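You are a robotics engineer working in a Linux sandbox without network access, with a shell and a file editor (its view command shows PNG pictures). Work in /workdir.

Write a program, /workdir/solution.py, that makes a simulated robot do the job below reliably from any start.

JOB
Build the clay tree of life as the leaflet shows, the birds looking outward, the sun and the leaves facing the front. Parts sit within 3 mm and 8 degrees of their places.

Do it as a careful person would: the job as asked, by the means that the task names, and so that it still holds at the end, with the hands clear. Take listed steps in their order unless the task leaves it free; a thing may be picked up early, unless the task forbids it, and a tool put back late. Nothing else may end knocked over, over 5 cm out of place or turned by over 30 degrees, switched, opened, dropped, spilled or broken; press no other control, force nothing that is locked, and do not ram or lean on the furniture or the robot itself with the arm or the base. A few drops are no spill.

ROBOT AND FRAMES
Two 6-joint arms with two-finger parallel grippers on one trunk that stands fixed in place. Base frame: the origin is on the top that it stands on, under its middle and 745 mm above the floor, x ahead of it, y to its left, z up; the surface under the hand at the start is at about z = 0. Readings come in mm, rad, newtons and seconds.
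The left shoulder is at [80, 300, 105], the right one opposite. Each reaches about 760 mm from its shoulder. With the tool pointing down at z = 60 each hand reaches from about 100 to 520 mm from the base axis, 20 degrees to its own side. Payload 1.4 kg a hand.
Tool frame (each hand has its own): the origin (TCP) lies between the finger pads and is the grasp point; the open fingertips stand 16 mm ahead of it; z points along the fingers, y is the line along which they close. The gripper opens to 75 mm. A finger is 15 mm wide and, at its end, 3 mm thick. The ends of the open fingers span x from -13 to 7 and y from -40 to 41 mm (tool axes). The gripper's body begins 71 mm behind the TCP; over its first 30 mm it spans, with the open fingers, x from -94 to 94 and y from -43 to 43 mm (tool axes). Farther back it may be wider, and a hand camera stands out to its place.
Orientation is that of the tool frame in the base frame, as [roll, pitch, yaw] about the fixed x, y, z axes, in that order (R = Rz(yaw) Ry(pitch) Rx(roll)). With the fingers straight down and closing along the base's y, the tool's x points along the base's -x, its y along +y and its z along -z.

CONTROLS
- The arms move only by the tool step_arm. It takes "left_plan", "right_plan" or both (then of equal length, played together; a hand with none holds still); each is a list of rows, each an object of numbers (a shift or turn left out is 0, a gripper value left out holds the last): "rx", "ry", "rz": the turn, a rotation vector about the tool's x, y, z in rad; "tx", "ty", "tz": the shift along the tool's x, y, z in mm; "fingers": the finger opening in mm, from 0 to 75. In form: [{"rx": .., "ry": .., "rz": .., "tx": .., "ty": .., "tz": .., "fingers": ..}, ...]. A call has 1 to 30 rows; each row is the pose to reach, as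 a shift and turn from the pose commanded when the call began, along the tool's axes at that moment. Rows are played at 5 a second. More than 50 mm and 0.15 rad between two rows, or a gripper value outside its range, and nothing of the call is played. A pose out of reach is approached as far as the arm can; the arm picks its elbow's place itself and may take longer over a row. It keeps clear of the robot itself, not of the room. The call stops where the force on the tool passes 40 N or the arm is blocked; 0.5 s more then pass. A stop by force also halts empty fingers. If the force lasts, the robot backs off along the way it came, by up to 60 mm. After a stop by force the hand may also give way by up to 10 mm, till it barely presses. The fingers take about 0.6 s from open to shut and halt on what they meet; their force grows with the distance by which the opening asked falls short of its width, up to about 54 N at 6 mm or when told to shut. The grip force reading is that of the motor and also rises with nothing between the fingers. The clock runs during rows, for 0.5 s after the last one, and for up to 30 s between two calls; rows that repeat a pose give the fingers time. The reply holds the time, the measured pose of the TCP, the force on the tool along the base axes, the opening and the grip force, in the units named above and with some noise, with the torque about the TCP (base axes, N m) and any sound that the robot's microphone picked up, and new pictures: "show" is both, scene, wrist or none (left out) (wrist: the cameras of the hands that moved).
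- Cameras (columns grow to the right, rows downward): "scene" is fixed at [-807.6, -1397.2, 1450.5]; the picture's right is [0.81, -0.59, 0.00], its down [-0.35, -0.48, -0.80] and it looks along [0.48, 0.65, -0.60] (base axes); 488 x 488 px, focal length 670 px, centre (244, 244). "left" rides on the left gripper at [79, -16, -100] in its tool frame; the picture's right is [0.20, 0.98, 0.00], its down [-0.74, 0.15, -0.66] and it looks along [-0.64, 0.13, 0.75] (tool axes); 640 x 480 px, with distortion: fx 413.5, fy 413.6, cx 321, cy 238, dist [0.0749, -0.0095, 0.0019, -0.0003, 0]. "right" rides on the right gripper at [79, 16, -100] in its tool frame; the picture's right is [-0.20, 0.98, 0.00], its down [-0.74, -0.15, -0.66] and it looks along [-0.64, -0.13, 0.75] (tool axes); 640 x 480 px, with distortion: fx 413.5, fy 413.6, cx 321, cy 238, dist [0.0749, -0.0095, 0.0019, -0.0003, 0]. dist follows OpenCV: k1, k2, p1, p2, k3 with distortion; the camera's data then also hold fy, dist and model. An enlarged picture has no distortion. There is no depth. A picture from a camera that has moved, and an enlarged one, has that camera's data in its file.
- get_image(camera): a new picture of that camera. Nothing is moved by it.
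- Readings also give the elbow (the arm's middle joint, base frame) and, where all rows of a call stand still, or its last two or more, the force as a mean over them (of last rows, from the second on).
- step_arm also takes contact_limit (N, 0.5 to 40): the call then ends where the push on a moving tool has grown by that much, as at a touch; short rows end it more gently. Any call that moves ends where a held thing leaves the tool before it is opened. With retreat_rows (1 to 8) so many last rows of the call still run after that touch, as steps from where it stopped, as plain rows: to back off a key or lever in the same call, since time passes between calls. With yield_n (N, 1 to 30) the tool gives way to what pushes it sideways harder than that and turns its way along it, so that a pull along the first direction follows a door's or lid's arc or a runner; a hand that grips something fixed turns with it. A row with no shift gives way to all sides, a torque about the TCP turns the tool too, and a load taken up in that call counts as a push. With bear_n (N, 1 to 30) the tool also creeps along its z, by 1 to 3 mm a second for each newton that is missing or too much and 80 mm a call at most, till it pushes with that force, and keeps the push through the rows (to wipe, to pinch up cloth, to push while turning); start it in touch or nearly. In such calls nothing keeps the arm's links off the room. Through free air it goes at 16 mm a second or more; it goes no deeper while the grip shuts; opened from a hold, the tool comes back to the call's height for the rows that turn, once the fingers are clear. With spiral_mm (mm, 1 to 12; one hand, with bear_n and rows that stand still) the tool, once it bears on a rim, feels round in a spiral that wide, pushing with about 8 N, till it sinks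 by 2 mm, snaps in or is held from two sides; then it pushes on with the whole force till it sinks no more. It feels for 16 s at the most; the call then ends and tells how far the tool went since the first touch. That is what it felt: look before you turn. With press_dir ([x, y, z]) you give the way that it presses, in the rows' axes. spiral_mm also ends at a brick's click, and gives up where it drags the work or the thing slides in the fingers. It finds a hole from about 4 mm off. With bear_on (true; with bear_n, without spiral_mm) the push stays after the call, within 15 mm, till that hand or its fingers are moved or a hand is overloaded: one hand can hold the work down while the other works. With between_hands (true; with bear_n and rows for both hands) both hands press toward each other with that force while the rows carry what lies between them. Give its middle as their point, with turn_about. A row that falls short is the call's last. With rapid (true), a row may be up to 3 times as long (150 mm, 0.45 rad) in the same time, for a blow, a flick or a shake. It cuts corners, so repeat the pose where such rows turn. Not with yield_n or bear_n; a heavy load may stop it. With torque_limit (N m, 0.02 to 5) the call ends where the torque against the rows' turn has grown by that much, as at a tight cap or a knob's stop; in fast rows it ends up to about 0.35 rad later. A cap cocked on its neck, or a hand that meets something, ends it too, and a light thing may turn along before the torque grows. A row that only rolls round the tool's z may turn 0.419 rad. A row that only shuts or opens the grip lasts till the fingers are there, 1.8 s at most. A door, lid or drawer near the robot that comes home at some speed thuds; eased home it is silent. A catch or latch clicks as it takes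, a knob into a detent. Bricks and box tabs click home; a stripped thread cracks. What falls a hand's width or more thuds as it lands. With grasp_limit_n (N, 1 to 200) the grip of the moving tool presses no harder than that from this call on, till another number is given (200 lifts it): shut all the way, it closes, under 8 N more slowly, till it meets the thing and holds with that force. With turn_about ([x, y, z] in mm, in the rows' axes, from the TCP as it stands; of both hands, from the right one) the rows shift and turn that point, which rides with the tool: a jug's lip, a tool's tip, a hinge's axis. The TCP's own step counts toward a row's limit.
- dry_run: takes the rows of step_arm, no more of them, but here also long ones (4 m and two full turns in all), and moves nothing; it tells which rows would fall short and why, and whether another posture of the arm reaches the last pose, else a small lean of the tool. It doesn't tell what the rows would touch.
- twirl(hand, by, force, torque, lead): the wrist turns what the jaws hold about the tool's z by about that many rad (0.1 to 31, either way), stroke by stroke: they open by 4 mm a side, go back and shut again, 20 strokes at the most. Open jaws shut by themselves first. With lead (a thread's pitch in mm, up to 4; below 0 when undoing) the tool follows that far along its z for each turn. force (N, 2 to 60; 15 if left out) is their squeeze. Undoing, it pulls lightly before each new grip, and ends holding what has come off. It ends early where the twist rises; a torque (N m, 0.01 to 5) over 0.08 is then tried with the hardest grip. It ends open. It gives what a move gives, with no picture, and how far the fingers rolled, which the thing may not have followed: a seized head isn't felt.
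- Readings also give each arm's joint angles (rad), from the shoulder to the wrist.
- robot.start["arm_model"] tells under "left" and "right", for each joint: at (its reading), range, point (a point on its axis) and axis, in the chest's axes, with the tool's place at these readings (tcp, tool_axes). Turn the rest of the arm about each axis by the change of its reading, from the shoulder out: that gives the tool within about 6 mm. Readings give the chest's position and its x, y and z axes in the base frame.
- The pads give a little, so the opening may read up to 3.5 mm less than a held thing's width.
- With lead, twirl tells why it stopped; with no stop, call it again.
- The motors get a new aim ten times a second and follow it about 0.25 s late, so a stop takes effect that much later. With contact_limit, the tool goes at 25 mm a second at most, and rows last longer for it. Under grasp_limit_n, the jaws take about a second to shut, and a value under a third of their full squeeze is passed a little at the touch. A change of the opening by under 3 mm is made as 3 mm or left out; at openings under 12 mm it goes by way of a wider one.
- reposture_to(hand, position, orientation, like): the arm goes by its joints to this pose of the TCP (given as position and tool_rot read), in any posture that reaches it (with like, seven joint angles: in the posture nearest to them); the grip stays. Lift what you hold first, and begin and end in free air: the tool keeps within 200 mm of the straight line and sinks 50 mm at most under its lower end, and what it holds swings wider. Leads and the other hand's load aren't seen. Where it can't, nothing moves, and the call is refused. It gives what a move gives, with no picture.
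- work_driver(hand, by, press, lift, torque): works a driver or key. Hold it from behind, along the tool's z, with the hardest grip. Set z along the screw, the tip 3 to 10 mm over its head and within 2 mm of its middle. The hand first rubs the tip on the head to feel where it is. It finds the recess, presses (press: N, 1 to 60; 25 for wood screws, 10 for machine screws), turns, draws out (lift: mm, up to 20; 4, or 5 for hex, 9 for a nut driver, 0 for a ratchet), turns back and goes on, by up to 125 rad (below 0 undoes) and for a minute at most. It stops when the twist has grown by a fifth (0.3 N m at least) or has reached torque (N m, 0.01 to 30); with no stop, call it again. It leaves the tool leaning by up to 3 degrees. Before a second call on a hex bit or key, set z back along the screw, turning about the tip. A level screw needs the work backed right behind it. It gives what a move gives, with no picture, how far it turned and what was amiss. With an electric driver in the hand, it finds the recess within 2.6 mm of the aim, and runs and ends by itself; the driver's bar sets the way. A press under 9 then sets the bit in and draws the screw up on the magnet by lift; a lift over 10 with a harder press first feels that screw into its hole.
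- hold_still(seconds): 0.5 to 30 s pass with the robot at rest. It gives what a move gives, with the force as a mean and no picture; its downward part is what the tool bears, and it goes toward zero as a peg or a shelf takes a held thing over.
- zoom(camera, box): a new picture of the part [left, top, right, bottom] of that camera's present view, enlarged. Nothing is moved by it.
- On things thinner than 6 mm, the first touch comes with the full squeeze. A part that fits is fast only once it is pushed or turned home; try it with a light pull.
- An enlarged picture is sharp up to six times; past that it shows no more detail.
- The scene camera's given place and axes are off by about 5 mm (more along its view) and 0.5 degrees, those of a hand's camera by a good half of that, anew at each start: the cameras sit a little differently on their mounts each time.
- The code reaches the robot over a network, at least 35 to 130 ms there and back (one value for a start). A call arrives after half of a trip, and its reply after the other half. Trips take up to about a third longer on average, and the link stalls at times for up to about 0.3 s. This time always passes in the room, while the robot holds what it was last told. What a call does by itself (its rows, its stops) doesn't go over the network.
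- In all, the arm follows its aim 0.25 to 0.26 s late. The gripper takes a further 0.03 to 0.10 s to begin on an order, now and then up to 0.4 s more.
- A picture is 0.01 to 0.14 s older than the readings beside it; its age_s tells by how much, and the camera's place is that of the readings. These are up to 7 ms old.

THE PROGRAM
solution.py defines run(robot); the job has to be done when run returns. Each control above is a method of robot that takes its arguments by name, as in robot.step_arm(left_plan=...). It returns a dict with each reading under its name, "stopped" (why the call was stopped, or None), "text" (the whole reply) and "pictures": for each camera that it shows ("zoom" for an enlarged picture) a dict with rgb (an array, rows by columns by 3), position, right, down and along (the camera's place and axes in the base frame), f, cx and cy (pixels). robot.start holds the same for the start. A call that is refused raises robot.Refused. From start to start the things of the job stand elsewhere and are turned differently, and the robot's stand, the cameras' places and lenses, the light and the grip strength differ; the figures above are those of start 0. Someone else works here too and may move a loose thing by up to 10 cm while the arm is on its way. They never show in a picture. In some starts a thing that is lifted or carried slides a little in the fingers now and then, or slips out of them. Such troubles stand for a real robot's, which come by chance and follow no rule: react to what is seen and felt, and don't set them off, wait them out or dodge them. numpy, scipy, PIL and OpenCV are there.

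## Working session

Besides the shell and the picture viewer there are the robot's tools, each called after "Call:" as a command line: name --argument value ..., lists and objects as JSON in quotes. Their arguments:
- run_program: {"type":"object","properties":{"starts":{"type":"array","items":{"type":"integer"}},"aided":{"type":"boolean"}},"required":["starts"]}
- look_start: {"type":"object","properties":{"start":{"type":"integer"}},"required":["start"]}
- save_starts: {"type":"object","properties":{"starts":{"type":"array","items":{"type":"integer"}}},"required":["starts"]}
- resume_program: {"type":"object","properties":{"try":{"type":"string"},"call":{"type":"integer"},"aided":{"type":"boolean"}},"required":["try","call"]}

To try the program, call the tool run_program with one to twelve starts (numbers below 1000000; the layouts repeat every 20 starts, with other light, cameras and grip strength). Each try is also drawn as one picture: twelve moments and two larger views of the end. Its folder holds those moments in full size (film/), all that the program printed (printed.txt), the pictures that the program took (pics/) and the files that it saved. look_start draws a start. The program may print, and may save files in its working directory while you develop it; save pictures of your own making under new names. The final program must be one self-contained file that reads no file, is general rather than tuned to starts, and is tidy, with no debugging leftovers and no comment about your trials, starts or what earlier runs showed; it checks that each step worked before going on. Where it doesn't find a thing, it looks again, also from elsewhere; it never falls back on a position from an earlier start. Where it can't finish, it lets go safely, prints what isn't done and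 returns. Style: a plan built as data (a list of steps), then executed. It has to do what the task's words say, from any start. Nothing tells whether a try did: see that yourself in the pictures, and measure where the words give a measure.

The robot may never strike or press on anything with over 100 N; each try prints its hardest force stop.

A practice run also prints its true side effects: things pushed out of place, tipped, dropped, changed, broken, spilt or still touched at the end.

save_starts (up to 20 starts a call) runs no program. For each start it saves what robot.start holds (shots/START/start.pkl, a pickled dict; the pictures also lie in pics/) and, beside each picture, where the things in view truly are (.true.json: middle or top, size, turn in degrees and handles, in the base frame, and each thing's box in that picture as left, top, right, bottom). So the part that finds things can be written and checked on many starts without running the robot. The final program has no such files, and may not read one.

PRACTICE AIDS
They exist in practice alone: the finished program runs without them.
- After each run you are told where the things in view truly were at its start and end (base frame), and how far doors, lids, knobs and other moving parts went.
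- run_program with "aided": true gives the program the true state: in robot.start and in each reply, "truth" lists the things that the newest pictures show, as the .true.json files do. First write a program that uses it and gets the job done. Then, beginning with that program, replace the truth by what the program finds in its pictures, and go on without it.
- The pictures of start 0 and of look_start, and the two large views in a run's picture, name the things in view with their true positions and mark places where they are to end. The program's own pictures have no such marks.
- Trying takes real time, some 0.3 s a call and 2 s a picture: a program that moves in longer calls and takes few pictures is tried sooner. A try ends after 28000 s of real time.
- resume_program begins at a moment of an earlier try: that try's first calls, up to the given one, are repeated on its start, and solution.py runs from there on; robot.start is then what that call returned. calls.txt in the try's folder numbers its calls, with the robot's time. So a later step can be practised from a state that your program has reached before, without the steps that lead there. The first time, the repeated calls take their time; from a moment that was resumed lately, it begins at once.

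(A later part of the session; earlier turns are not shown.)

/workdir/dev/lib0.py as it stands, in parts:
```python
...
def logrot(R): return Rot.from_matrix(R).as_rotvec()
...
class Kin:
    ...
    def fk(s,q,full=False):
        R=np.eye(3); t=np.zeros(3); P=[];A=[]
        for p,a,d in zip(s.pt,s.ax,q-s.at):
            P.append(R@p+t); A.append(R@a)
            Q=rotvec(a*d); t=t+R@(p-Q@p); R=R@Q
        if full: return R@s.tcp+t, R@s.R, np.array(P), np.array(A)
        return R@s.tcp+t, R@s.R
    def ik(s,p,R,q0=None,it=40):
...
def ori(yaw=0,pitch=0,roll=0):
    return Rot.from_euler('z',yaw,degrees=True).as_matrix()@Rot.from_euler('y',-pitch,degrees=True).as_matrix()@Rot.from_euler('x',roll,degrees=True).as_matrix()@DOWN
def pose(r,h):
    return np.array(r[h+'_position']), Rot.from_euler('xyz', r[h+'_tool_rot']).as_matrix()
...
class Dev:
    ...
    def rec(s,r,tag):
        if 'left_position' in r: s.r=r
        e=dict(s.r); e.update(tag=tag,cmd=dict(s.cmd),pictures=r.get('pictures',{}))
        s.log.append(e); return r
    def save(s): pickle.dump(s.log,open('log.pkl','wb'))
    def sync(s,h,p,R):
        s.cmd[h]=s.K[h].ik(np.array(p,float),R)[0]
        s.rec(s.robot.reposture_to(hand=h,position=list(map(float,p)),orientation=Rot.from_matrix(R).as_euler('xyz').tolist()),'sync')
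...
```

```bash
cd /workdir && cat src/d_vision.py dev/lib0.py dev/grid.py
```

```text
# --------------------------------------------------------------------------- seeing

PALETTE = np.array(list(COLOURS.values()), np.float32)
DARK, WHITE = COLOUR_NAMES.index('dark'), COLOUR_NAMES.index('white')
UNKNOWN, HIDDEN = -1, -2


class Picture:
    """An undistorted picture with the place of the camera that took it."""

    def __init__(self, rgb, focal, centre, camera, balance=1.0):
        self.rgb = rgb.astype(np.float32) * np.float32(balance)
        self.focal, self.centre, self.camera = np.array(focal, float), np.array(centre, float), camera
        self.size = np.array(rgb.shape[1::-1])
        self.blurred = {}

    def pixels(self, local):
        """Where points of the camera's frame show."""
        return self.centre + self.focal * local[..., :2] / np.maximum(local[..., 2:], 1)

    def project(self, points):
        return self.pixels(self.camera.inverse()(points))

    def rays(self, uv):
        flat = (np.asarray(uv, float) - self.centre) / self.focal
        return np.concatenate([flat, np.ones_like(flat[..., :1])], -1)

    def on_level(self, uv, height):
        ray = self.rays(uv) @ self.camera.R.T
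        return self.camera.p + ray * (height - self.camera.p[2]) / np.minimum(ray[..., 2:], -1e-3)

    def holds(self, uv, margin=0):
        return ((uv > margin) & (uv < self.size - margin)).all(-1)

    def sample(self, uv, blur):
        if blur not in self.blurred:
            self.blurred[blur] = cv2.GaussianBlur(self.rgb, (0, 0), blur)
        return cv2.remap(self.blurred[blur], (uv - .5).astype(np.float32), None, cv2.INTER_LINEAR,
                         borderMode=cv2.BORDER_REPLICATE)


def likeness(rgb, paint):
    """How well colours agree with paints (indices that broadcast), whatever the shading: 0 to 1."""
    def split(colour):
        level = colour.mean(-1)
        chroma = (colour - level[..., None]) / (level[..., None] + 8)
        return level, chroma, np.sqrt((chroma ** 2).sum(-1)) + 1e-6

    level, chroma, strength = split(rgb)
    _, wanted, wanted_strength = split(PALETTE[paint])
    hue = (chroma * wanted).sum(-1) / (strength * wanted_strength)
    coloured = np.exp((hue - 1) / .045) * np.clip(strength / wanted_strength * 2.5 - .5, 0, 1)
    white = np.clip(2 - strength / .2, 0, 1) * np.clip(level / 30 - 1.5, 0, 1)
    dark = np.clip(3 - level / 55, 0, 1)
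    return np.where(paint == DARK, dark, np.where(paint == WHITE, white, coloured))


def cast(picture, things, uv):
    """Depth and paint of the nearest of some (shape, pose) at each pixel."""
    depth, paint = np.full(len(uv), np.inf), np.full(len(uv), UNKNOWN)
    for shape, pose in things:
        seen = picture.camera.inverse() * pose
        local = seen(shape.points)
        flat = picture.pixels(local)
        front = np.flatnonzero(shape.facing(seen.inverse().p) & (local[shape.faces, 2].min(1) > 5))
        corners = flat[shape.faces[front]]
        low, high = corners.min(1), corners.max(1)
        near = ((high > uv.min(0)) & (low < uv.max(0))).all(1)
        front, corners, low, high = front[near], corners[near], low[near], high[near]
        i, k = np.nonzero((uv[:, :1] >= low[:, 0]) & (uv[:, :1] <= high[:, 0])
                          & (uv[:, 1:] >= low[:, 1]) & (uv[:, 1:] <= high[:, 1]))
        d = corners[k] - uv[i, None]
        w = d[:, [1, 2, 0], 0] * d[:, [2, 0, 1], 1] - d[:, [1, 2, 0], 1] * d[:, [2, 0, 1], 0]
        inside = (w <= 0).all(1) & (w.sum(1) < -1e-9)
        i, k, w = i[inside], front[k[inside]], w[inside]
        z = w.sum(1) / (w / local[shape.faces[k], 2]).sum(1)
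        np.minimum.at(depth, i, z)
        nearest = z <= depth[i]
        paint[i[nearest]] = shape.paint[k[nearest]]
    return depth, paint


class Outline:
    """Points on the edges of a shape that a picture should show, with the paint on both their sides."""

    def __init__(self, picture, shape, pose, others=(), count=500):
        seen = picture.camera.inverse() * pose
        ends = shape.edges[shape.drawn_edges(seen.inverse().p)]
        local = seen(shape.points[ends])
        flat = picture.pixels(local)
        length = np.linalg.norm(flat[:, 1] - flat[:, 0], axis=1)
        length *= (local[..., 2].min(1) > 20) & (flat.max(1) > 0).all(1) & (flat.min(1) < picture.size).all(1)
        total = np.cumsum(length)
        marks = np.arange(.5, total[-1], max(total[-1] / (2 * count), 1.5))
        k = np.searchsorted(total, marks)
        self.ends, self.share = ends[k], ((total[k] - marks) / length[k])[:, None]
        self.points = shape.points[self.ends[:, 0]] * (1 - self.share) + shape.points[self.ends[:, 1]] * self.share
        self.normal = unit(flat[k, 1] - flat[k, 0]) @ [[0, -1], [1, 0]]
        self.uv = picture.pixels(seen(self.points))
        self.paint = np.zeros((len(k), 2), int)
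        self.keep(picture.holds(self.uv, 5))
        if not len(self.uv):
            return
        probes = self.uv + self.normal * np.array([-.02, .02, -2, 2])[:, None, None]
        depth, paint = (a.reshape(4, -1) for a in cast(picture, [(shape, pose)], probes.reshape(-1, 2)))
        z = seen(self.points)[:, 2]
        shown = depth[:2].max(0) > z - .25
        if others:
            probes = self.uv + self.normal * np.array([-4, 4])[:, None, None]
            shown &= cast(picture, others, probes.reshape(-1, 2))[0].reshape(2, -1).min(0) > z - 3
        self.paint = paint[2:].T
        self.keep(shown & (self.paint.max(1) >= 0))

    def keep(self, which):
        for name in ('ends', 'share', 'points', 'normal', 'uv', 'paint'):
            setattr(self, name, getattr(self, name)[which])

    @property
    def weight(self):
        """Creases within one paint show only where the light favours them."""
        return np.where(self.paint[:, 0] == self.paint[:, 1], .3, 1)

    def agreement(self, before, after):
        """How well the colours on the two sides of candidate edges suit each point."""
        paint = self.paint[:, None]
        like = [likeness(rgb, paint.max(2) * (paint[..., k] < 0) + paint[..., k] * (paint[..., k] >= 0))
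                for k, rgb in enumerate((before, after))]
        plain = np.isin(paint.max(2), (WHITE, DARK))
        like = [np.where(paint[..., k] >= 0, .05 + .95 * a, 1 - np.where(plain, 0, .7) * a) for k, a in enumerate(like)]
        return like[0] * like[1]


def contrast(a, b):
    return np.sqrt(((a - b) ** 2).sum(-1)) / (a.mean(-1) + b.mean(-1) + 60)


def best_shift(picture, outline, reach):
    """The shift in the picture, within reach pixels, that lays an outline best on what is there."""
    step = max(reach / 14, 1.0)
    u, v = np.meshgrid(*[np.arange(-reach, reach + .1, step)] * 2)
    shifts = np.c_[u.ravel(), v.ravel()]
    outline.keep(slice(None, None, len(outline.uv) // 160 + 1))
    gap = outline.normal[:, None] * (1 + step)
    before, after = (picture.sample(outline.uv[:, None] + shifts + side * gap, round(step * .5, 1)) for side in (-1, 1))
    score = outline.weight @ (np.tanh(contrast(before, after) / .12) * outline.agreement(before, after))
    return shifts[np.argmax(score * (1 - .1 * (shifts ** 2).sum(1) / reach ** 2))]


def find_edges(picture, outline, reach):
    """For each point of an outline: how far along its normal the edge is, and how surely."""
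    steps = np.arange(-int(reach) - 4, int(reach) + 5)
    line = outline.uv[:, None] + outline.normal[:, None] * steps[:, None]
    along = (outline.normal @ [[0, 1], [-1, 0]])[:, None]
    rgb = sum(picture.sample(line + k * along, .7) for k in (-1, 0, 1)) / 3
    slope = np.sqrt(((rgb[:, 2:] - rgb[:, :-2]) ** 2).sum(-1))[:, 1:-1]
    left, middle, right = slope[:, :-2], slope[:, 1:-1], slope[:, 2:]
    before, after = rgb[:, :-6], rgb[:, 6:]
    strength = np.tanh(contrast(rgb[:, 1:-5], rgb[:, 5:-1]) / .09) * outline.agreement(before, after)
    strength *= (middle >= left) & (middle > right) & picture.holds(line[:, 3:-3], 3)
    offset = steps[3:-3] + .5 * (left - right) / np.minimum(left - 2 * middle + right, -1e-6)
    best = (np.arange(len(rgb)), np.argmax(strength * np.exp(-.5 * (steps[3:-3] / reach) ** 2), 1))
    return np.clip(offset[best], -reach - 1, reach + 1), strength[best] * outline.weight


def edge_slopes(picture, outline, pose):
    """How the points of an outline move along their normals as the thing shifts and turns (world axes)."""
    local = picture.camera.inverse()(pose(outline.points))
    n = outline.normal * picture.focal / local[:, 2:]
    push = np.c_[n, -(n * local[:, :2]).sum(1) / local[:, 2]] @ picture.camera.R.T
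    return np.c_[push, np.cross(outline.points @ pose.R.T, push)]


class Fit:
    """The pose in which a shape agrees best with some pictures.

    spread holds the doubt about the guess: mm along, then degrees about, the world's axes.
    score tells what share of the outline was found where it belongs; count, how many points were in view.
    """

    def __init__(self, pictures, shape, guess, spread, others=(), search=4.0):
        self.pose, self.score, self.count, self.doubt = guess, 0.0, 0, np.array(spread, float)
        prior = np.diag(1 / np.r_[spread[:3], np.radians(spread[3:])] ** 2)
        if search:
            self.coarse(pictures[0], shape, others, search, prior)
        for reach in (9, 6, 4, 3, 2):
            outlines = [Outline(picture, shape, self.pose, others) for picture in pictures]
            used = [(p, o) for p, o in zip(pictures, outlines) if len(o.uv) > 8]
            if not used:
                return
            offset, sure = np.concatenate([find_edges(p, o, reach) for p, o in used], axis=1)
            slopes = np.concatenate([edge_slopes(p, o, self.pose) for p, o in used])
            drift = np.r_[self.pose.p - guess.p, turn_vector(self.pose.R @ guess.R.T)]
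            step = np.zeros(6)
            for scale in reach * np.array([.6, .4, .3, .25, .25]):
                weight = sure / (1 + ((offset - slopes @ step) / scale) ** 2) ** 2 * min(1, 60 / len(sure)) / scale ** 2
                information = (slopes.T * weight) @ slopes + prior
                step = np.linalg.solve(information, (slopes.T * weight) @ offset - prior @ drift)
            self.pose = Pose(self.pose.p + step[:3], turn(step[3:]) @ self.pose.R)
        found = np.minimum(sure * 2, 1) * np.exp(-.5 * ((offset - slopes @ step) / 1.2) ** 2)
        self.score = found.sum() / np.minimum(np.concatenate([o.weight for _, o in used]) * 2, 1).sum()
        self.count = len(sure)
        self.doubt = np.sqrt(np.diag(np.linalg.inv(information))) * np.r_[1, 1, 1, [180 / np.pi] * 3]

    def coarse(self, picture, shape, others, search, prior):
        outline = Outline(picture, shape, self.pose, others)
        if len(outline.uv) <= 8:
            return
        middle = picture.camera.inverse()(self.pose(outline.points.mean(0)))
        shift = best_shift(picture, outline, search * picture.focal[0] / middle[2])
        slopes = np.c_[np.eye(2), -middle[:2] / middle[2]] @ picture.camera.R.T * picture.focal[0] / middle[2]
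        self.pose = self.pose.shifted(np.linalg.solve(slopes.T @ slopes + prior[:3, :3], slopes.T @ shift))


import numpy as np, pickle, cv2
from scipy.spatial.transform import Rotation as Rot
def rotvec(v): return cv2.Rodrigues(np.asarray(v,float))[0]
def logrot(R): return Rot.from_matrix(R).as_rotvec()
J=[0,1,3,4,5,6]
class Kin:
    def __init__(s, m, chest=(0,0,105)):
        s.at=np.array(m['at'])[J]; s.lim=np.array(m['range'])[J]
        s.pt=np.array(m['point'])[J]+chest; s.ax=np.array(m['axis'])[J]; s.ax/=np.linalg.norm(s.ax,axis=1)[:,None]
        s.tcp=np.array(m['tcp'])+chest; s.R=Rot.from_matrix(np.array(m['tool_axes']).T).as_matrix()
    def fk(s,q,full=False):
        R=np.eye(3); t=np.zeros(3); P=[];A=[]
        for p,a,d in zip(s.pt,s.ax,q-s.at):
            P.append(R@p+t); A.append(R@a)
            Q=rotvec(a*d); t=t+R@(p-Q@p); R=R@Q
        if full: return R@s.tcp+t, R@s.R, np.array(P), np.array(A)
        return R@s.tcp+t, R@s.R
    def ik(s,p,R,q0=None,it=40):
        q=s.at.copy() if q0 is None else np.array(q0)
        for _ in range(it):
            pp,RR,P,A=s.fk(q,True)
            e=np.r_[p-pp,200*logrot(R@RR.T)]
            if np.linalg.norm(e)<1e-3: break
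            Jm=np.vstack([np.cross(A,pp-P).T,200*A.T])
            dq=np.linalg.solve(Jm.T@Jm+25*np.eye(6),Jm.T@e)
            q=q+dq*min(1,0.4/np.abs(dq).max())
        margin=np.minimum(q-s.lim[:,0],s.lim[:,1]-q)
        return q,np.linalg.norm(e),margin
DOWN=np.diag([-1.,1,-1])
def ori(yaw=0,pitch=0,roll=0):
    return Rot.from_euler('z',yaw,degrees=True).as_matrix()@Rot.from_euler('y',-pitch,degrees=True).as_matrix()@Rot.from_euler('x',roll,degrees=True).as_matrix()@DOWN
def pose(r,h):
    return np.array(r[h+'_position']), Rot.from_euler('xyz', r[h+'_tool_rot']).as_matrix()
def proj(c,P):
    d=np.array(P,float)-c['position']
    return np.array([c['cx']+c['f']*(d@c['right'])/(d@c['along']),c['cy']+c['f']*(d@c['down'])/(d@c['along'])])
class Dev:
    def __init__(s,robot):
        s.robot=robot; s.r=robot.start; s.log=[]
        s.K={h:Kin(robot.start['arm_model'][h]) for h in ('left','right')}
        s.cmd={}; s.rec(robot.start,'start')
    def rec(s,r,tag):
        if 'left_position' in r: s.r=r
        e=dict(s.r); e.update(tag=tag,cmd=dict(s.cmd),pictures=r.get('pictures',{}))
        s.log.append(e); return r
    def save(s): pickle.dump(s.log,open('log.pkl','wb'))
    def sync(s,h,p,R):
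        s.cmd[h]=s.K[h].ik(np.array(p,float),R)[0]
        s.rec(s.robot.reposture_to(hand=h,position=list(map(float,p)),orientation=Rot.from_matrix(R).as_euler('xyz').tolist()),'sync')
    def ok(s,h,p,R):
        q,e,m=s.K[h].ik(np.array(p,float),R); return e<.1 and m.min()>0.04
    def joints(s,h,qs,tag='move',f=None,**kw):
        K=s.K[h]; p0,R0=K.fk(s.cmd[h]); rows=[]
        for q in qs:
            p,R=K.fk(q); d=R0.T@(p-p0); rv=logrot(R0.T@R)
            rows.append(dict(tx=d[0],ty=d[1],tz=d[2],rx=rv[0],ry=rv[1],rz=rv[2]))
            if f is not None: rows[-1]['fingers']=f
        s.cmd[h]=np.array(qs[-1])
        r=s.rec(s.robot.step_arm(**{h+'_plan':rows},**kw),tag)
        if r['stopped'] or 'reach' in r['text'] or 'clear' in r['text']: print(tag,r['stopped'],[l for l in r['text'].split('\n') if 'reach' in l or 'clear' in l])
        return r
    def move(s,h,p,R,tag='move',f=None,joint=False,hold=2,step=40,**kw):
        K=s.K[h]; p0,R0=K.fk(s.cmd[h]); p=np.array(p,float); rv=logrot(R0.T@R)
        n=int(max(np.ceil(np.linalg.norm(p-p0)/step),np.ceil(np.linalg.norm(rv)/0.12),1))
        qs=[]; q=s.cmd[h]
        if joint:
            q1=K.ik(p,R)[0]; n=int(n*1.3)+1; qs=[q+(q1-q)*k/n for k in range(1,n+1)]
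        else:
            for k in range(1,n+1):
                q,e,m=K.ik(p0+(p-p0)*k/n,R0@rotvec(rv*k/n),q); qs.append(np.clip(q,K.lim[:,0]+.01,K.lim[:,1]-.01))
        qs+=[qs[-1]]*hold
        while len(qs)>30: s.joints(h,qs[:20],'via',f); qs=qs[20:]
        return s.joints(h,qs,tag,f,**kw)
    def pic(s,h,tag='pic'): return s.rec(s.robot.get_image(camera=h),tag)['pictures'][h]
    def zoom(s,h,uv,z,tag='zoom'):
        W,H=(488,488) if h=='scene' else (640,480)
        w,hh=W/z/2,H/z/2; u=np.clip(uv[0],w,W-w); v=np.clip(uv[1],hh,H-hh)
        return s.rec(s.robot.zoom(camera=h,box=[int(u-w),int(v-hh),int(u+w),int(v+hh)]),tag)['pictures']['zoom']
import numpy as np, cv2, pickle
from lib0 import *
from scipy.optimize import least_squares
def camR(c): return Rot.from_matrix(np.array([c['right'],c['down'],c['along']]).T).as_matrix()
def Kmat(c): return np.array([[c['f'],0,c['cx']],[0,c.get('fy',c['f']),c['cy']],[0,0,1]])
def rays(c,uv,off=0.5):
    uv=np.asarray(uv,float).reshape(-1,1,2)+off
    n=cv2.undistortPoints(uv,Kmat(c),np.array(c.get('dist',np.zeros(5)),float)).reshape(-1,2)
    return np.c_[n,np.ones(len(n))]
def ridges(c,sig=1.5):
    im=c['rgb'].astype(np.float32); g=np.log(im.mean(2)+5)
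    s=cv2.GaussianBlur(im,(0,0),1.2)
    sat=(s.max(2)-s.min(2))/(s.max(2)+1)
    ok=(sat<.22)&(s.mean(2)>75)
    G=cv2.GaussianBlur(g,(0,0),sig)
    gx=cv2.Sobel(G,cv2.CV_32F,1,0)/8; gy=cv2.Sobel(G,cv2.CV_32F,0,1)/8
    ok&=np.hypot(gx,gy)<.035
    ok=cv2.erode(ok.astype(np.uint8),np.ones((9,9),np.uint8),borderValue=0)>0
    xx=cv2.Sobel(G,cv2.CV_32F,2,0)/4; yy=cv2.Sobel(G,cv2.CV_32F,0,2)/4; xy=cv2.Sobel(G,cv2.CV_32F,1,1)/4
    lam=(xx+yy)/2+np.hypot((xx-yy)/2,xy); l2=xx+yy-lam
    a=cv2.GaussianBlur((xx-yy)*np.maximum(lam,0),(0,0),3); b=cv2.GaussianBlur(2*xy*np.maximum(lam,0),(0,0),3)
    th=.5*np.arctan2(b,a); nx,ny=np.cos(th),np.sin(th)
    t=-(gx*nx+gy*ny)/np.maximum(lam,1e-6)
    m=ok&(lam>.003)&(np.abs(l2)<.35*lam)&(np.abs(t*nx)<.5)&(np.abs(t*ny)<.5)
    v,u=np.nonzero(m)
    return np.c_[u+(t*nx)[m],v+(t*ny)[m]],np.c_[nx[m],ny[m]]
def fit(c,pitch=None):
    uv,n=ridges(c)
    if len(uv)<300: return None
    r=rays(c,uv); r2=rays(c,uv+np.c_[-n[:,1],n[:,0]]); N=np.cross(r,r2); N/=np.linalg.norm(N,axis=1)[:,None]
    R=camR(c); p=np.array(c['position'],float)
    for s in (.1,.05,.03,.02,.015):
        for _ in range(3):
            W=N@R.T; k=(np.abs(W[:,1])<np.abs(W[:,0])).astype(int); e=W[np.arange(len(W)),k]
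            Jm=np.cross(W,np.eye(3)[k]); w=np.exp(-.5*(e/s)**2)
            R=rotvec(-np.linalg.solve((Jm.T*w)@Jm+1e-3*np.eye(3),(Jm.T*w)@e))@R
    keep=np.abs(e)<.04; r=r[keep]; k=1-k[keep]; i=np.arange(len(r))
    D=r@R.T; ok=D[:,2]<-.3; r,k,D=r[ok],k[ok],D[ok]; i=np.arange(len(r)); X=(D/-D[:,2:])[i,k]
    h0=p[2]-9; Ps=np.arange(14,30,.03) if pitch is None else pitch*np.arange(.85,1.15,.002)
    S=np.array([[np.exp(2j*np.pi*X[k==a]*h0/P).sum() for a in (0,1)] for P in Ps]); b=np.abs(S).sum(1).argmax(); P=Ps[b]
    if pitch is None: return P,np.abs(S[b]).sum()/len(X)
    h=h0*pitch/P; ph=-np.angle(S[b])/2/np.pi*pitch
    pos=np.r_[ph,h]
    for s in (2,1,.6,.4,.3):
      for _ in range(3):
        D=r@R.T; T=D/-D[:,2:]; X=(pos[:2]+pos[2]*T[:,:2])[i,k]; e=(X+pitch/2)%pitch-pitch/2
        g=np.eye(3)[k].copy(); g[:,2]=T[i,k]
        Jm=np.c_[g,np.cross(T*pos[2],g)]; w=np.exp(-.5*(e/s)**2)
        H=(Jm.T*w)@Jm+1e-6*np.eye(6); dx=-np.linalg.solve(H,(Jm.T*w)@e); pos+=dx[:3]; R=rotvec(dx[3:])@R
    pos[2]+=9
    return pos,R,w.sum(),w.mean(),np.sqrt(np.diag(np.linalg.inv(H)))*.2
if __name__=='__main__':
    np.set_printoptions(precision=2,suppress=True,linewidth=170)
    L=[e for e in pickle.load(open('../runs/006_start0/log.pkl','rb')) if e['tag']=='grid']
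    print([np.round(x,2).tolist() for x in [fit(list(e['pictures'].values())[0]) for e in L[::4]] if x])
    for e in L[::3]:
        h,c=list(e['pictures'].items())[0]; o=fit(c,20)
        if o is None: continue
        pos,R,n,w,sd=o; dp=pos-c['position']; dp[:2]=(dp[:2]+10)%20-10
        print(h,dp,np.degrees(logrot(R@camR(c).T)),int(n),round(w,2),sd[:3],np.degrees(sd[3:]))
```

```bash
cd /workdir && cat dev/kcal.py dev/kcal2.py dev/vt.py dev/poses.py dev/t1.py dev/show.py; cat solution.py | tail -40; ls runs/008_start3; head -c 1500 runs/008_start3/calls.txt
```

```text
from grid import *
import os
np.set_printoptions(precision=2,suppress=True,linewidth=190)
def data(run):
    f=f'/tmp/{run}.pkl'
    if os.path.exists(f): return pickle.load(open(f,'rb'))
    L=pickle.load(open(f'../runs/{run}/log.pkl','rb')); K={h:Kin(L[0]['arm_model'][h]) for h in('left','right')}
    out={'left':[],'right':[]}
    for e in L:
        if e['tag']!='grid': continue
        h,c=list(e['pictures'].items())[0]; o=fit(c,20)
        if o is None or o[2]<900 or o[3]<.55: continue
        p,R=pose(e,h); q=K[h].ik(p,R,np.array(e[h+'_joint angles'])[J])[0]
        out[h].append(dict(q=q,qr=np.array(e[h+'_joint angles'])[J],cmd=e['cmd'][h],pos=o[0],R=o[1],cp=c['position'],cR=camR(c),p=p,Rt=R))
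    pickle.dump((K,out),open(f,'wb')); return K,out
def grav(K,q):
    p,R,P,A=K.fk(q,True)
    com=[(P[1]+P[2])/2,(P[2]+P[3])/2,(P[3]+P[4])/2,P[4],p+R@np.array([-30,0,-110])]; m=[1.4,1.0,.45,.4,.8]
    return np.array([sum(mm*9.81e-3*A[j]@np.cross(c-P[j],[0,0,-1]) for c,mm in list(zip(com,m))[max(j-1,0):]) for j in range(6)])
if __name__=='__main__':
  for run in ('006_start0','006_start1','006_start2'):
    K,D=data(run)
    for h in D:
        d=D[h]; k=K[h]
        mp=np.mean([e['Rt'].T@(e['cp']-e['p']) for e in d],0); mR=Rot.from_matrix([e['Rt'].T@e['cR'] for e in d]).mean().as_matrix()
        G=np.array([grav(k,e['q']) for e in d]); S=np.array([np.clip((e['cmd']-e['q'])/.005,-1,1) for e in d])
        def res(x,use):
            o=[]
            for e,g,s in zip(d,G,S):
                q=e['q']+(x[:6]+use[0]*x[12:18]*g+use[1]*x[18:24]*s+use[2]*x[26:32]*(e['q']-k.at)+use[3]*x[32:38]*np.tanh(g/.05))*1e-3
                p,R=k.fk(q); c=p+R@(mp+x[6:9]); C=R@rotvec(x[9:12]*1e-3)@mR
                dp=e['pos']-c+np.r_[x[24:26],0]; dp[:2]=(dp[:2]+10)%20-10
                o+=[dp/.3,logrot(e['R']@C.T)/.001]
            return np.r_[np.concatenate(o),x/np.r_[[30]*6,[3]*3,[6]*3,[10]*6,[5]*6,10,10,[10]*6,[5]*6]]
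        for use in ((0,0,0,0),(1,0,0,0),(1,1,0,0),(1,1,1,1)):
            s=least_squares(res,np.zeros(38),args=(use,),loss='soft_l1'); r=s.fun[:-38].reshape(-1,6); x=s.x
            print(run,h,len(d),use,'rms',np.sqrt((r**2).mean(0))*[.3,.3,.3,1,1,1])
        print('  off',x[:6],'cam',x[6:12],'ph',x[24:26]); print('  grav',x[12:18],'back',x[18:24]); print('  scale',x[26:32],'gsign',x[32:38])
  print(mp,mR,G.mean(0),G.std(0))
from kcal import *
def fk2(k,q,dpt,dax):
    R=np.eye(3); t=np.zeros(3)
    for p,a,d in zip(k.pt+dpt,k.ax+np.cross(dax,k.ax),q-k.at):
        Q=rotvec(a/np.linalg.norm(a)*d); t=t+R@(p-Q@p); R=R@Q
    return R@k.tcp+t,R@k.R
SIG=dict(off=[30]*6,cp=[3]*3,cr=[6]*3,grav=[10]*6,back=[5]*6,base=[15]*3,tilt=[20]*3,pt=[3]*18,ax=[10]*18,sin=[10]*12,sin2=[5]*12,toolr=[30]*3)
for run in ('006_start0','006_start1'):
    K,D=data(run)
    for h in D:
        d=D[h]; k=K[h]
        mp=np.mean([e['Rt'].T@(e['cp']-e['p']) for e in d],0); mR=Rot.from_matrix([e['Rt'].T@e['cR'] for e in d]).mean().as_matrix()
        G=np.array([grav(k,e['q']) for e in d]); S=np.array([np.clip((e['cmd']-e['q'])/.005,-1,1) for e in d])
        b=['off','cp','cr','grav','back','base']
        for use in (b,b+['tilt'],b+['toolr'],b+['pt'],b+['ax'],b+['sin'],b+['sin2']):
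            def unpack(x):
                o={n:np.zeros(len(s)) for n,s in SIG.items()}; i=0
                for n in use: o[n]=x[i:i+len(SIG[n])]*SIG[n]; i+=len(SIG[n])
                return o
            def res(x,w=1):
                X=unpack(x); o=[]
                for e,g,s in zip(d,G,S):
                    q=e['q']; q=q+(X['off']+X['grav']*g+X['back']*s+X['sin'][:6]*np.sin(q)+X['sin'][6:]*np.cos(q)+X['sin2'][:6]*np.sin(2*q)+X['sin2'][6:]*np.cos(2*q))*1e-3
                    p,R=fk2(k,q,X['pt'].reshape(6,3),X['ax'].reshape(6,3)*1e-3); T=rotvec(X['tilt']*1e-3); R=R@rotvec(X['toolr']*1e-3)
                    c=T@(p+R@(mp+X['cp']))+X['base']; C=T@R@rotvec(X['cr']*1e-3)@mR
                    dp=e['pos']-c; dp[:2]=((dp[:2]+10)%20-10)*w
                    o+=[dp/.3,logrot(e['R']@C.T)/.001]
                return np.r_[np.concatenate(o),x]
            if use is b:
                x0=least_squares(res,np.zeros(27),args=(0,)).x
                r=res(x0)[:-27].reshape(-1,6)[:,:2]*.3; x0[24:26]=np.angle(np.exp(2j*np.pi*r/20).mean(0))/2/np.pi*20/15
            n=sum(len(SIG[u]) for u in use); s=least_squares(res,np.r_[x0,np.zeros(n-27)],loss='soft_l1',max_nfev=25); r=s.fun[:-n].reshape(-1,6)
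            print(run,h,use[-1],'rms',np.sqrt((r**2).mean(0))*[.3,.3,.3,1,1,1],unpack(s.x)[use[-1]] if len(SIG[use[-1]])<4 else '')
# dev helpers: load src, draw fits
import glob,pickle,sys,time
from PIL import Image
for _f in sorted(glob.glob('/workdir/src/[a-y]_*.py')): exec(compile(open(_f).read(),_f,'exec'))
np.set_printoptions(precision=2,suppress=True,linewidth=190)
def views(run): return {v['i']:v for v in pickle.load(open(f'/tmp/views_{run}.pkl','rb'))}
def pic(v): return Picture(v['rgb'],(v['f'],v['fy']),(v['cx'],v['cy']),Pose(v['p'],v['R']))
def draw(p,things,others=(),label='',crop=True,size=370,flip=True):
    im=np.ascontiguousarray(np.clip(p.rgb,0,255).astype(np.uint8)); os_=[Outline(p,s,T,others,250) for s,T in things]
    uv=np.concatenate([o.uv for o in os_]) if os_ else np.zeros((0,2))
    lo,hi=np.zeros(2),p.size*1.
    if crop and len(uv): lo=np.maximum(uv.min(0)-20,0); hi=np.minimum(uv.max(0)+20,p.size)
    lo=lo.astype(int); hi=hi.astype(int); k=size/max(hi-lo) if crop else size/p.size[0]
    im=cv2.resize(im[lo[1]:hi[1],lo[0]:hi[0]],None,fx=k,fy=k,interpolation=cv2.INTER_CUBIC if k>1 else cv2.INTER_AREA)
    for o in os_:
        if not len(o.uv): continue
        off,sure=find_edges(p,o,2)
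        for u,e,s in zip((o.uv-lo)*k,off,sure):
            cv2.circle(im,(int(u[0]*16-8),int(u[1]*16-8)),12,(0,255,0) if abs(e)<1.2 and s>.1 else (255,255,0) if s>.1 else (255,0,255),-1,cv2.LINE_AA,4)
    if flip: im=np.ascontiguousarray(im[::-1,::-1])
    cv2.putText(im,label,(3,12),0,.42,(255,255,255),1); return im
def mont(ims,W=1500,out='/tmp/m.png'):
    x=y=h=0; M=np.zeros((8000,W,3),np.uint8)
    for i in ims:
        if x+i.shape[1]>W: x=0;y+=h;h=0
        M[y:y+i.shape[0],x:x+i.shape[1]]=i; x+=i.shape[1]+2; h=max(h,i.shape[0]+2)
    Image.fromarray(M[:y+h]).save(out)
TRUE=dict(left={'holder':(245,288,25),'pink flower':(245,346,25),'yellow flower':(245,404,25),'candle':(245,462,9),'leaf':(330,289,25),'bird':(330,347,25),'pear':(330,404,25),'bead':(330,462,9),'long bough':(460,315,9),'trunk':(330,95,9)},
 right={'holder':(330,-226,25),'pink flower':(330,-168,25),'yellow flower':(245,-168,25),'candle':(245,-342,9),'leaf':(245,-283,25),'bird':(245,-225,25),'apple':(330,-284,25),'sun':(330,-342,9),'short bough':(460,-260,9),'trunk':(330,95,9)})
# camera poses (grid world) for the close-up pictures of a run -> /tmp/views_RUN.pkl
from grid import *
import sys
np.set_printoptions(precision=2,suppress=True,linewidth=190)
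run=sys.argv[1]; last=int(sys.argv[2]) if len(sys.argv)>2 else 10**6
L=pickle.load(open(f'../runs/{run}/log.pkl','rb'))[:last]; K={h:Kin(L[0]['arm_model'][h]) for h in('left','right')}
from kcal import grav
V=[]; OFF=eval(sys.argv[3])
for h in K:
    k=K[h]; d=[]
    for i,e in enumerate(L):
        if not(e['tag'].startswith('wide') and h in e['pictures']): continue
        c=e['pictures'][h]
        try: o=fit(c,20)
        except Exception: o=None
        p,R=pose(e,h); q=k.ik(p,R,np.array(e[h+'_joint angles'])[J])[0]
        ok=o is not None and o[2]>500 and o[3]>.45
        d.append(dict(i=i,q=q,ok=ok,o=o,g=grav(k,q),s=np.clip((e['cmd'][h]-q)/.005,-1,1),mp=R.T@(c['position']-p),mR=R.T@camR(c)))
    if not d: continue
    mp=np.mean([e['mp'] for e in d],0); mR=Rot.from_matrix([e['mR'] for e in d]).mean().as_matrix()
    def cam(x,e):
        p,R=k.fk(e['q']+(x[:6]+(x[12:18]+[0,1.2,1,10,10,0])*e['g']-np.array([3.2,1.3,.5,1.2,1.5,1.1])*e['s'])*1e-3)
        T=rotvec(x[21:24]*1e-3); O=np.array([300,300 if h=='left' else -300,100]); return O+T@(p+R@(mp+x[6:9])-O)-x[18:21],T@R@rotvec(x[9:12]*1e-3)@mR
    def res(x,wxy):
        o=[]
        for e in d:
            if not e['ok']: continue
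            c,C=cam(x,e); dp=e['o'][0]-c; dp[:2]=((dp[:2]+10)%20-10)*wxy
            o+=[dp/.7,logrot(e['o'][1]@C.T)/.003]
        return np.r_[np.concatenate(o),x/np.r_[[30]*6,[3]*3,[6]*3,[1,.5,1,3,3,1],15,15,15,20,20,20]]
    x=least_squares(res,np.zeros(24),args=(0,),loss='soft_l1').x
    z=np.mean([np.exp(2j*np.pi*(cam(x,e)[0]-e['o'][0])[:2]/20) for e in d if e['ok']],0); x[18:20]+=np.angle(z)/2/np.pi*20
    x=least_squares(res,x,args=(1,),loss='soft_l1').x; print(h,x)
    for e in d:
        c,C=cam(x,e); good=False
        if e['ok']:
            dp=e['o'][0]-c; dp[:2]=(dp[:2]+10)%20-10; dr=logrot(e['o'][1]@C.T)
            good=np.abs(dp).max()<3 and np.abs(dr).max()<.015
            if good: c=c+dp; C=e['o'][1]
        j=e['i']+1
        while j<len(L) and L[j]['tag'].startswith('zoom'):
            z=L[j]['pictures']['zoom']; V.append(dict(i=j,name=L[j]['tag'][5:],h=h,rgb=z['rgb'],f=z['f'],fy=z.get('fy',z['f']),cx=z['cx'],cy=z['cy'],p=c+OFF[h],R=C,good=good)); j+=1
    print('ungood',[v['i'] for v in V if v['h']==h and not v['good']])
pickle.dump(V,open(f'/tmp/views_{run}.pkl','wb'))
from vt import *
V=views('007_start17'); N=dict(pink='pink flower',yellow='yellow flower',hubL='long bough',endL='long bough',midL='long bough',hubS='short bough',endS='short bough',base='trunk',post='trunk')
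ims=[]
for i in (11,17,23,41,53,59,62,68,77,86,89,102,110,124,133,157):
    v=V[i]; n=N.get(v['name'],v['name']); p=pic(v); g=Pose(TRUE[v['h']][n]); t=time.time()
    floor=[(Shape(block('wood',[(0,0,0,9),(12,30,0,9),(12,30,0,25),(0,0,0,25)])),Pose(g.p*[1,1,0]))] if g.p[2]==25 or n=='candle' else []
    f=Fit([p],SHAPES[n],g,(3,3,1,.5,.5,2),floor)
    print(i,n,f.pose.p-g.p,np.degrees(turn_vector(f.pose.R)),round(f.score,2),f.count,round(time.time()-t,2))
    ims.append(draw(p,[(SHAPES[n],f.pose)],floor,str(i)))
mont(ims)
import sys,pickle,numpy as np,cv2
from PIL import Image
# show.py run cols scale tagprefix...
L=pickle.load(open(f'/workdir/runs/{sys.argv[1]}/log.pkl','rb')); cols=int(sys.argv[2]); sc=float(sys.argv[3]); ims=[]
for t in sys.argv[4:]:
    for i,e in enumerate(L):
        if e['tag']==t or str(i)==t:
            for c,p in e['pictures'].items():
                im=p['rgb']
                if im.shape[1]!=488: im=im[::-1,::-1]
                im=cv2.resize(np.ascontiguousarray(im),None,fx=sc,fy=sc,interpolation=cv2.INTER_AREA if sc<1 else cv2.INTER_CUBIC)
                cv2.putText(im,f"{i} {e['tag']}",(3,14),0,.5,(255,255,0),1); ims.append(im)
w=max(i.shape[1] for i in ims); h=max(i.shape[0] for i in ims)
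M=np.zeros((h*((len(ims)+cols-1)//cols),w*cols,3),np.uint8)
for k,i in enumerate(ims): M[k//cols*h:k//cols*h+i.shape[0],k%cols*w:k%cols*w+i.shape[1]]=i
Image.fromarray(M).save('/tmp/m.png')
        r=s.rec(s.robot.step_arm(**{h+'_plan':rows},**kw),tag)
        if r['stopped'] or 'reach' in r['text'] or 'clear' in r['text']: print(tag,r['stopped'],[l for l in r['text'].split('\n') if 'reach' in l or 'clear' in l])
        return r
    def move(s,h,p,R,tag='move',f=None,joint=False,hold=2,step=40,**kw):
        K=s.K[h]; p0,R0=K.fk(s.cmd[h]); p=np.array(p,float); rv=logrot(R0.T@R)
        n=int(max(np.ceil(np.linalg.norm(p-p0)/step),np.ceil(np.linalg.norm(rv)/0.12),1))
        qs=[]; q=s.cmd[h]
        if joint:
            q1=K.ik(p,R)[0]; n=int(n*1.3)+1; qs=[q+(q1-q)*k/n for k in range(1,n+1)]
        else:
            for k in range(1,n+1):
                q,e,m=K.ik(p0+(p-p0)*k/n,R0@rotvec(rv*k/n),q); qs.append(np.clip(q,K.lim[:,0]+.01,K.lim[:,1]-.01))
        qs+=[qs[-1]]*hold
        while len(qs)>30: s.joints(h,qs[:20],'via',f); qs=qs[20:]
        return s.joints(h,qs,tag,f,**kw)
    def pic(s,h,tag='pic'): return s.rec(s.robot.get_image(camera=h),tag)['pictures'][h]
    def zoom(s,h,uv,z,tag='zoom'):
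        W,H=(488,488) if h=='scene' else (640,480)
        w,hh=W/z/2,H/z/2; u=np.clip(uv[0],w,W-w); v=np.clip(uv[1],hh,H-hh)
        return s.rec(s.robot.zoom(camera=h,box=[int(u-w),int(v-hh),int(u+w),int(v+hh)]),tag)['pictures']['zoom']
def run(robot):
    d=Dev(robot); rng=np.random.default_rng(1); out=[]
    d.sync('left',[330,260,170],ori(-30,25)); d.sync('right',[330,-100,170],ori(35,25))
    F=np.array([6.5,14,17.5,13,11.5,12])*1e-3; bias=np.array([0,0,-3.5e-3,0,0,0])
    def q(h):
        p,R=pose(d.r,h); qr=np.array(d.r[h+'_joint angles'])[J]
        return (d.K[h].ik(p,R,qr)[0]+qr)/2
    for i in range(360):
        n=(1,2,4)[i%3]; single=(i//3)%2; plans={}; rec={}
        for h in d.K:
            K=d.K[h]; q0=q(h); a=rng.uniform(.8,2.0,6)*rng.choice([-1,1],6)
            if single: a*=np.arange(6)==rng.integers(5)
            qs=[q0+bias+a*F]*n+[q0+bias+a*F*.2]*2
            p0,R0=K.fk(d.cmd[h]); rows=[]
            for x in qs:
                p,R=K.fk(x); t=R0.T@(p-p0); rv=logrot(R0.T@R); rows.append(dict(tx=t[0],ty=t[1],tz=t[2],rx=rv[0],ry=rv[1],rz=rv[2]))
            plans[h+'_plan']=rows; d.cmd[h]=qs[-1]; rec[h]=(q0,a)
        d.r=robot.step_arm(**plans)
        for h in d.K: out.append((h,n,single,rec[h][1],(q(h)-rec[h][0])*1e3))
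    pickle.dump(out,open('log.pkl','wb'))
calls.txt
film
film.png
log.pkl
pics
printed.txt
solution.py
1 1.2 s reposture_to
2 2.4 s reposture_to
3 3.6 s step_arm
4 5.0 s step_arm
5 6.7 s step_arm
6 7.9 s step_arm
7 9.3 s step_arm
8 11.1 s step_arm
9 12.2 s step_arm
10 13.7 s step_arm
11 15.4 s step_arm
12 16.6 s step_arm
13 18.0 s step_arm
14 19.8 s step_arm
15 20.9 s step_arm
16 22.3 s step_arm
17 24.1 s step_arm
18 25.3 s step_arm
19 26.7 s step_arm
20 28.4 s step_arm
21 29.6 s step_arm
22 31.0 s step_arm
23 32.8 s step_arm
24 34.0 s step_arm
25 35.3 s step_arm
26 37.1 s step_arm
27 38.3 s step_arm
28 39.7 s step_arm
29 41.5 s step_arm
30 42.7 s step_arm
31 44.1 s step_arm
32 45.8 s step_arm
33 47.0 s step_arm
34 48.4 s step_arm
35 50.2 s step_arm
36 51.4 s step_arm
37 52.7 s step_arm
38 54.5 s step_arm
39 55.7 s step_arm
40 57.1 s step_arm
41 58.9 s step_arm
42 60.0 s step_arm
43 61.4 s step_arm
44 63.2 s step_arm
45 64.4 s step_arm
46 65.8 s step_arm
47 67.5 s step_arm
48 68.7 s step_arm
49 70.1 s step_arm
50 71.9 s step_arm
51 73.0 s step_arm
52 74.4 s step_arm
53 76.2 s step_arm
54 77.4 s step_arm
55 78.8 s step_arm
56 80.7 s step_arm
57 81.9 s step_arm
58 83.3 s step_arm
59 85.1 s step_arm
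60 86.2 s step_arm
61 87.6 s step_arm
62 89.4 s step_arm
63 90.6 s step_arm
64 92.0 s step_arm
65 93.7 s step_arm
66 94.9 s step_arm
67 96.3 s step_arm
68 98.1 s step_arm
69 99.2 s step_arm
70 100.6 s step_arm
71 102.4 s step_arm
72 103.6 s step_arm
73 105.0 s step_arm
74 106.8 s step_arm
75 108.0 s step_arm
76 109.4 s step_arm
77 111.2 s step_arm
78 112.3 s step_arm
79 113.7 s step_a
```

View /workdir/start0/pics/000_scene.png

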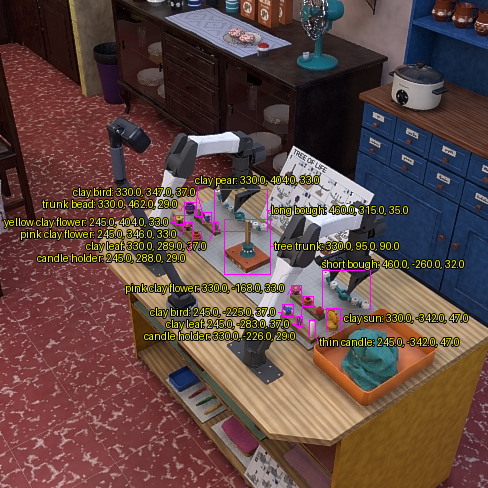

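View /workdir/start0/pics/000_left.png

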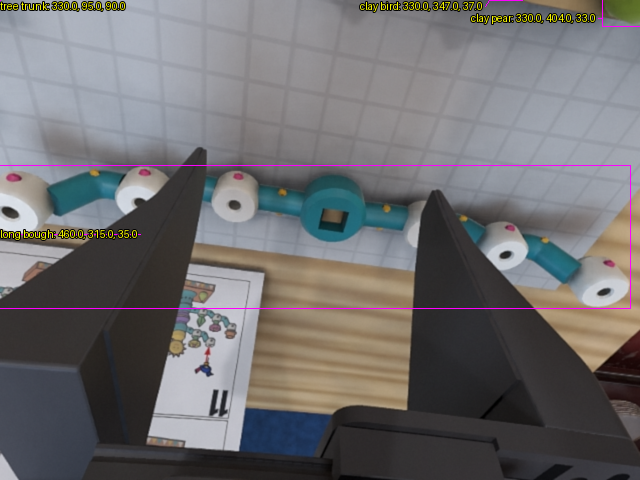

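```bash
cd /workdir && cat dev/lib0.py > solution.py && cat >> solution.py <<'EOF'
def run(robot):
    d=Dev(robot); rng=np.random.default_rng(1); out=[]
    d.sync('left',[330,260,170],ori(-30,25)); d.sync('right',[330,-100,170],ori(35,25))
    F=np.array([6.5,14,17.5,13,11.5,12])*1e-3; home={h:d.cmd[h].copy() for h in d.K}
    def q(h):
        p,R=pose(d.r,h); qr=np.array(d.r[h+'_joint angles'])[J]
        return (d.K[h].ik(p,R,qr)[0]+qr)/2
    S=np.array([1,1,1,1,1,1.]); stops=0
    for i in range(200):
        pat=i%2; a=rng.uniform(1.0,2.4) if pat==0 else rng.uniform(.9,1.8); sg=rng.choice([-1,1]); plans={}; rec={}
        wave=np.array([1,-1]*6+[0]) if pat==0 else np.array([1,1,-1,-1]*3+[0])
        for h in d.K:
            K=d.K[h]; q0=q(h); c=home[h]+rng.uniform(-.6,.6,6)*F
            qs=[c+w*sg*a*F*S for w in wave]
            p0,R0=K.fk(d.cmd[h]); rows=[]
            for x in qs:
                p,R=K.fk(x); t=R0.T@(p-p0); rv=logrot(R0.T@R); rows.append(dict(tx=t[0],ty=t[1],tz=t[2],rx=rv[0],ry=rv[1],rz=rv[2]))
            plans[h+'_plan']=rows; rec[h]=(q0,c)
        t0=d.r['clock']
        try: d.r=robot.step_arm(**plans)
        except robot.Refused as e:
            if stops<5: print('refused',a,str(e)[:150])
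            stops+=1; continue
        for h in d.K: d.cmd[h]=rec[h][1]
        if d.r['stopped']:
            if stops<5: print(i,a,d.r['stopped'])
            stops+=1
            d.sync('left',[330,260,170],ori(-30,25)); d.sync('right',[330,-100,170],ori(35,25)); continue
        for h in d.K: out.append((h,pat,a,sg,(rec[h][0]-rec[h][1])*1e3,(q(h)-rec[h][1])*1e3,d.r['clock']-t0,d.r[h+'_force']))
    print('stops',stops); print(d.r['text'])
    pickle.dump(out,open('log.pkl','wb'))
EOF
python3 - <<'EOF'
from PIL import Image
import glob
ims=[Image.open(glob.glob(f'/workdir/shots/{s}/pics/*scene.png')[0]).crop((60,80,460,440)).resize((300,270)) for s in range(20)]
M=Image.new('RGB',(1500,1080))
for i,m in enumerate(ims): M.paste(m,(i%5*300,i//5*270))
M.save('/tmp/m.png')
EOF
```

```text
(no output)
```

Call:
run_program --starts '[3]'

```text
start 3: the program ran to its end; ended at 385 s after 202 calls; force stops 0; side effects: none; picture: runs/009_start3/film.png
truly, at the start (base frame, mm): tree trunk middle [330.0, 95.0, 90.0], turned -90.0 degrees; long bough middle [460.0, 315.0, 35.0], turned -90.0 degrees; trunk bead middle [330.0, 462.0, 29.0], turned -90.0 degrees; short bough middle [460.0, -260.0, 32.0], turned -90.0 degrees; clay sun middle [330.0, -342.0, 47.0], turned -90.0 degrees; clay leaf middle [330.0, 289.0, 37.0], turned -90.0 degrees; pink clay flower middle [245.0, 346.0, 33.0], turned -90.0 degrees; candle holder middle [245.0, 288.0, 29.0], turned -90.0 degrees; yellow clay flower middle [245.0, 404.0, 33.0], turned -90.0 degrees; clay bird middle [330.0, 347.0, 37.0], turned -90.0 degrees; thin candle middle [245.0, 462.0, 47.0], turned -90.0 degrees; clay leaf middle [245.0, -283.0, 37.0], turned -90.0 degrees; candle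 holder middle [330.0, -226.0, 29.0], turned -90.0 degrees; clay bird middle [245.0, -225.0, 37.0], turned -90.0 degrees; thin candle middle [245.0, -342.0, 47.0], turned -90.0 degrees; clay pear middle [330.0, 404.0, 33.0], turned -90.0 degrees
truly, at the end (base frame, mm): tree trunk middle [330.0, 95.0, 90.0], turned -90.0 degrees; long bough middle [460.0, 315.0, 35.0], turned -90.0 degrees; trunk bead middle [330.0, 462.0, 29.0], turned -90.0 degrees; short bough middle [460.0, -260.0, 32.0], turned -90.0 degrees; clay sun middle [330.0, -342.0, 47.0], turned -90.0 degrees; clay leaf middle [330.0, 289.0, 37.0], turned -90.0 degrees; pink clay flower middle [245.0, 346.0, 33.0], turned -90.0 degrees; candle holder middle [245.0, 288.0, 29.0], turned -90.0 degrees; yellow clay flower middle [245.0, 404.0, 33.0], turned -90.0 degrees; clay bird middle [330.0, 347.0, 37.0], turned -90.0 degrees; thin candle middle [245.0, 462.0, 47.0], turned -90.0 degrees; clay leaf middle [245.0, -283.0, 37.0], turned -90.0 degrees; pink clay flower middle [330.0, -168.0, 33.0], turned -90.0 degrees; candle holder middle [330.0, -226.0, 29.0], turned -90.0 degrees; yellow clay flower middle [245.0, -168.0, 33.0], turned -90.0 degrees; clay bird middle [245.0, -225.0, 37.0], turned -90.0 degrees
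refused 1.7165502745803594 row 2 steps farther than a row can; nothing moved
refused 1.667369554632591 row 3 steps farther than a row can; nothing moved
refused 1.6245493498305088 row 3 steps farther than a row can; nothing moved
refused 2.394597666166079 row 2 steps farther than a row can; nothing moved
refused 2.062975900755412 row 2 steps farther than a row can; nothing moved
stops 82
clock: 384.5
left_position: [327.1, 261.5, 167.2]
left_tool_rot: [-3.141, 0.421, 2.62]
left_force: [-0.2, -0.6, -1.3]
left_wrist_torque: [0.0, -0.04, 0.02]
left_finger_gap: 75.0
left_grip_force: 0.1
left_joint angles: [0.099, -0.201, 0.0, 1.845, 1.11, 1.403, -0.387]
left_elbow: [28.0, 303.0, 364.1]
right_position: [328.0, -104.6, 163.5]
right_tool_rot: [-3.138, 0.414, -2.532]
right_force: [-0.3, 0.8, -0.1]
right_wrist_torque: [0.02, -0.01, -0.03]
right_finger_gap: 75.0
right_grip_force: 0.1
right_joint angles: [0.634, 0.021, 0.0, 1.662, 1.045, 1.583, 0.023]
right_elbow: [80.1, -284.9, 369.0]
left joints allow a turn about the tool's z of: [1.745, -2.618]
right joints allow a turn about the tool's z of: [2.094, -2.094]
chest position: [-0.1, 0.1, 105.0]
chest axes: [[1.0, 0.0, 0.0], [0.0, 1.0, 0.0], [0.0, 0.0, 1.0]]
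```

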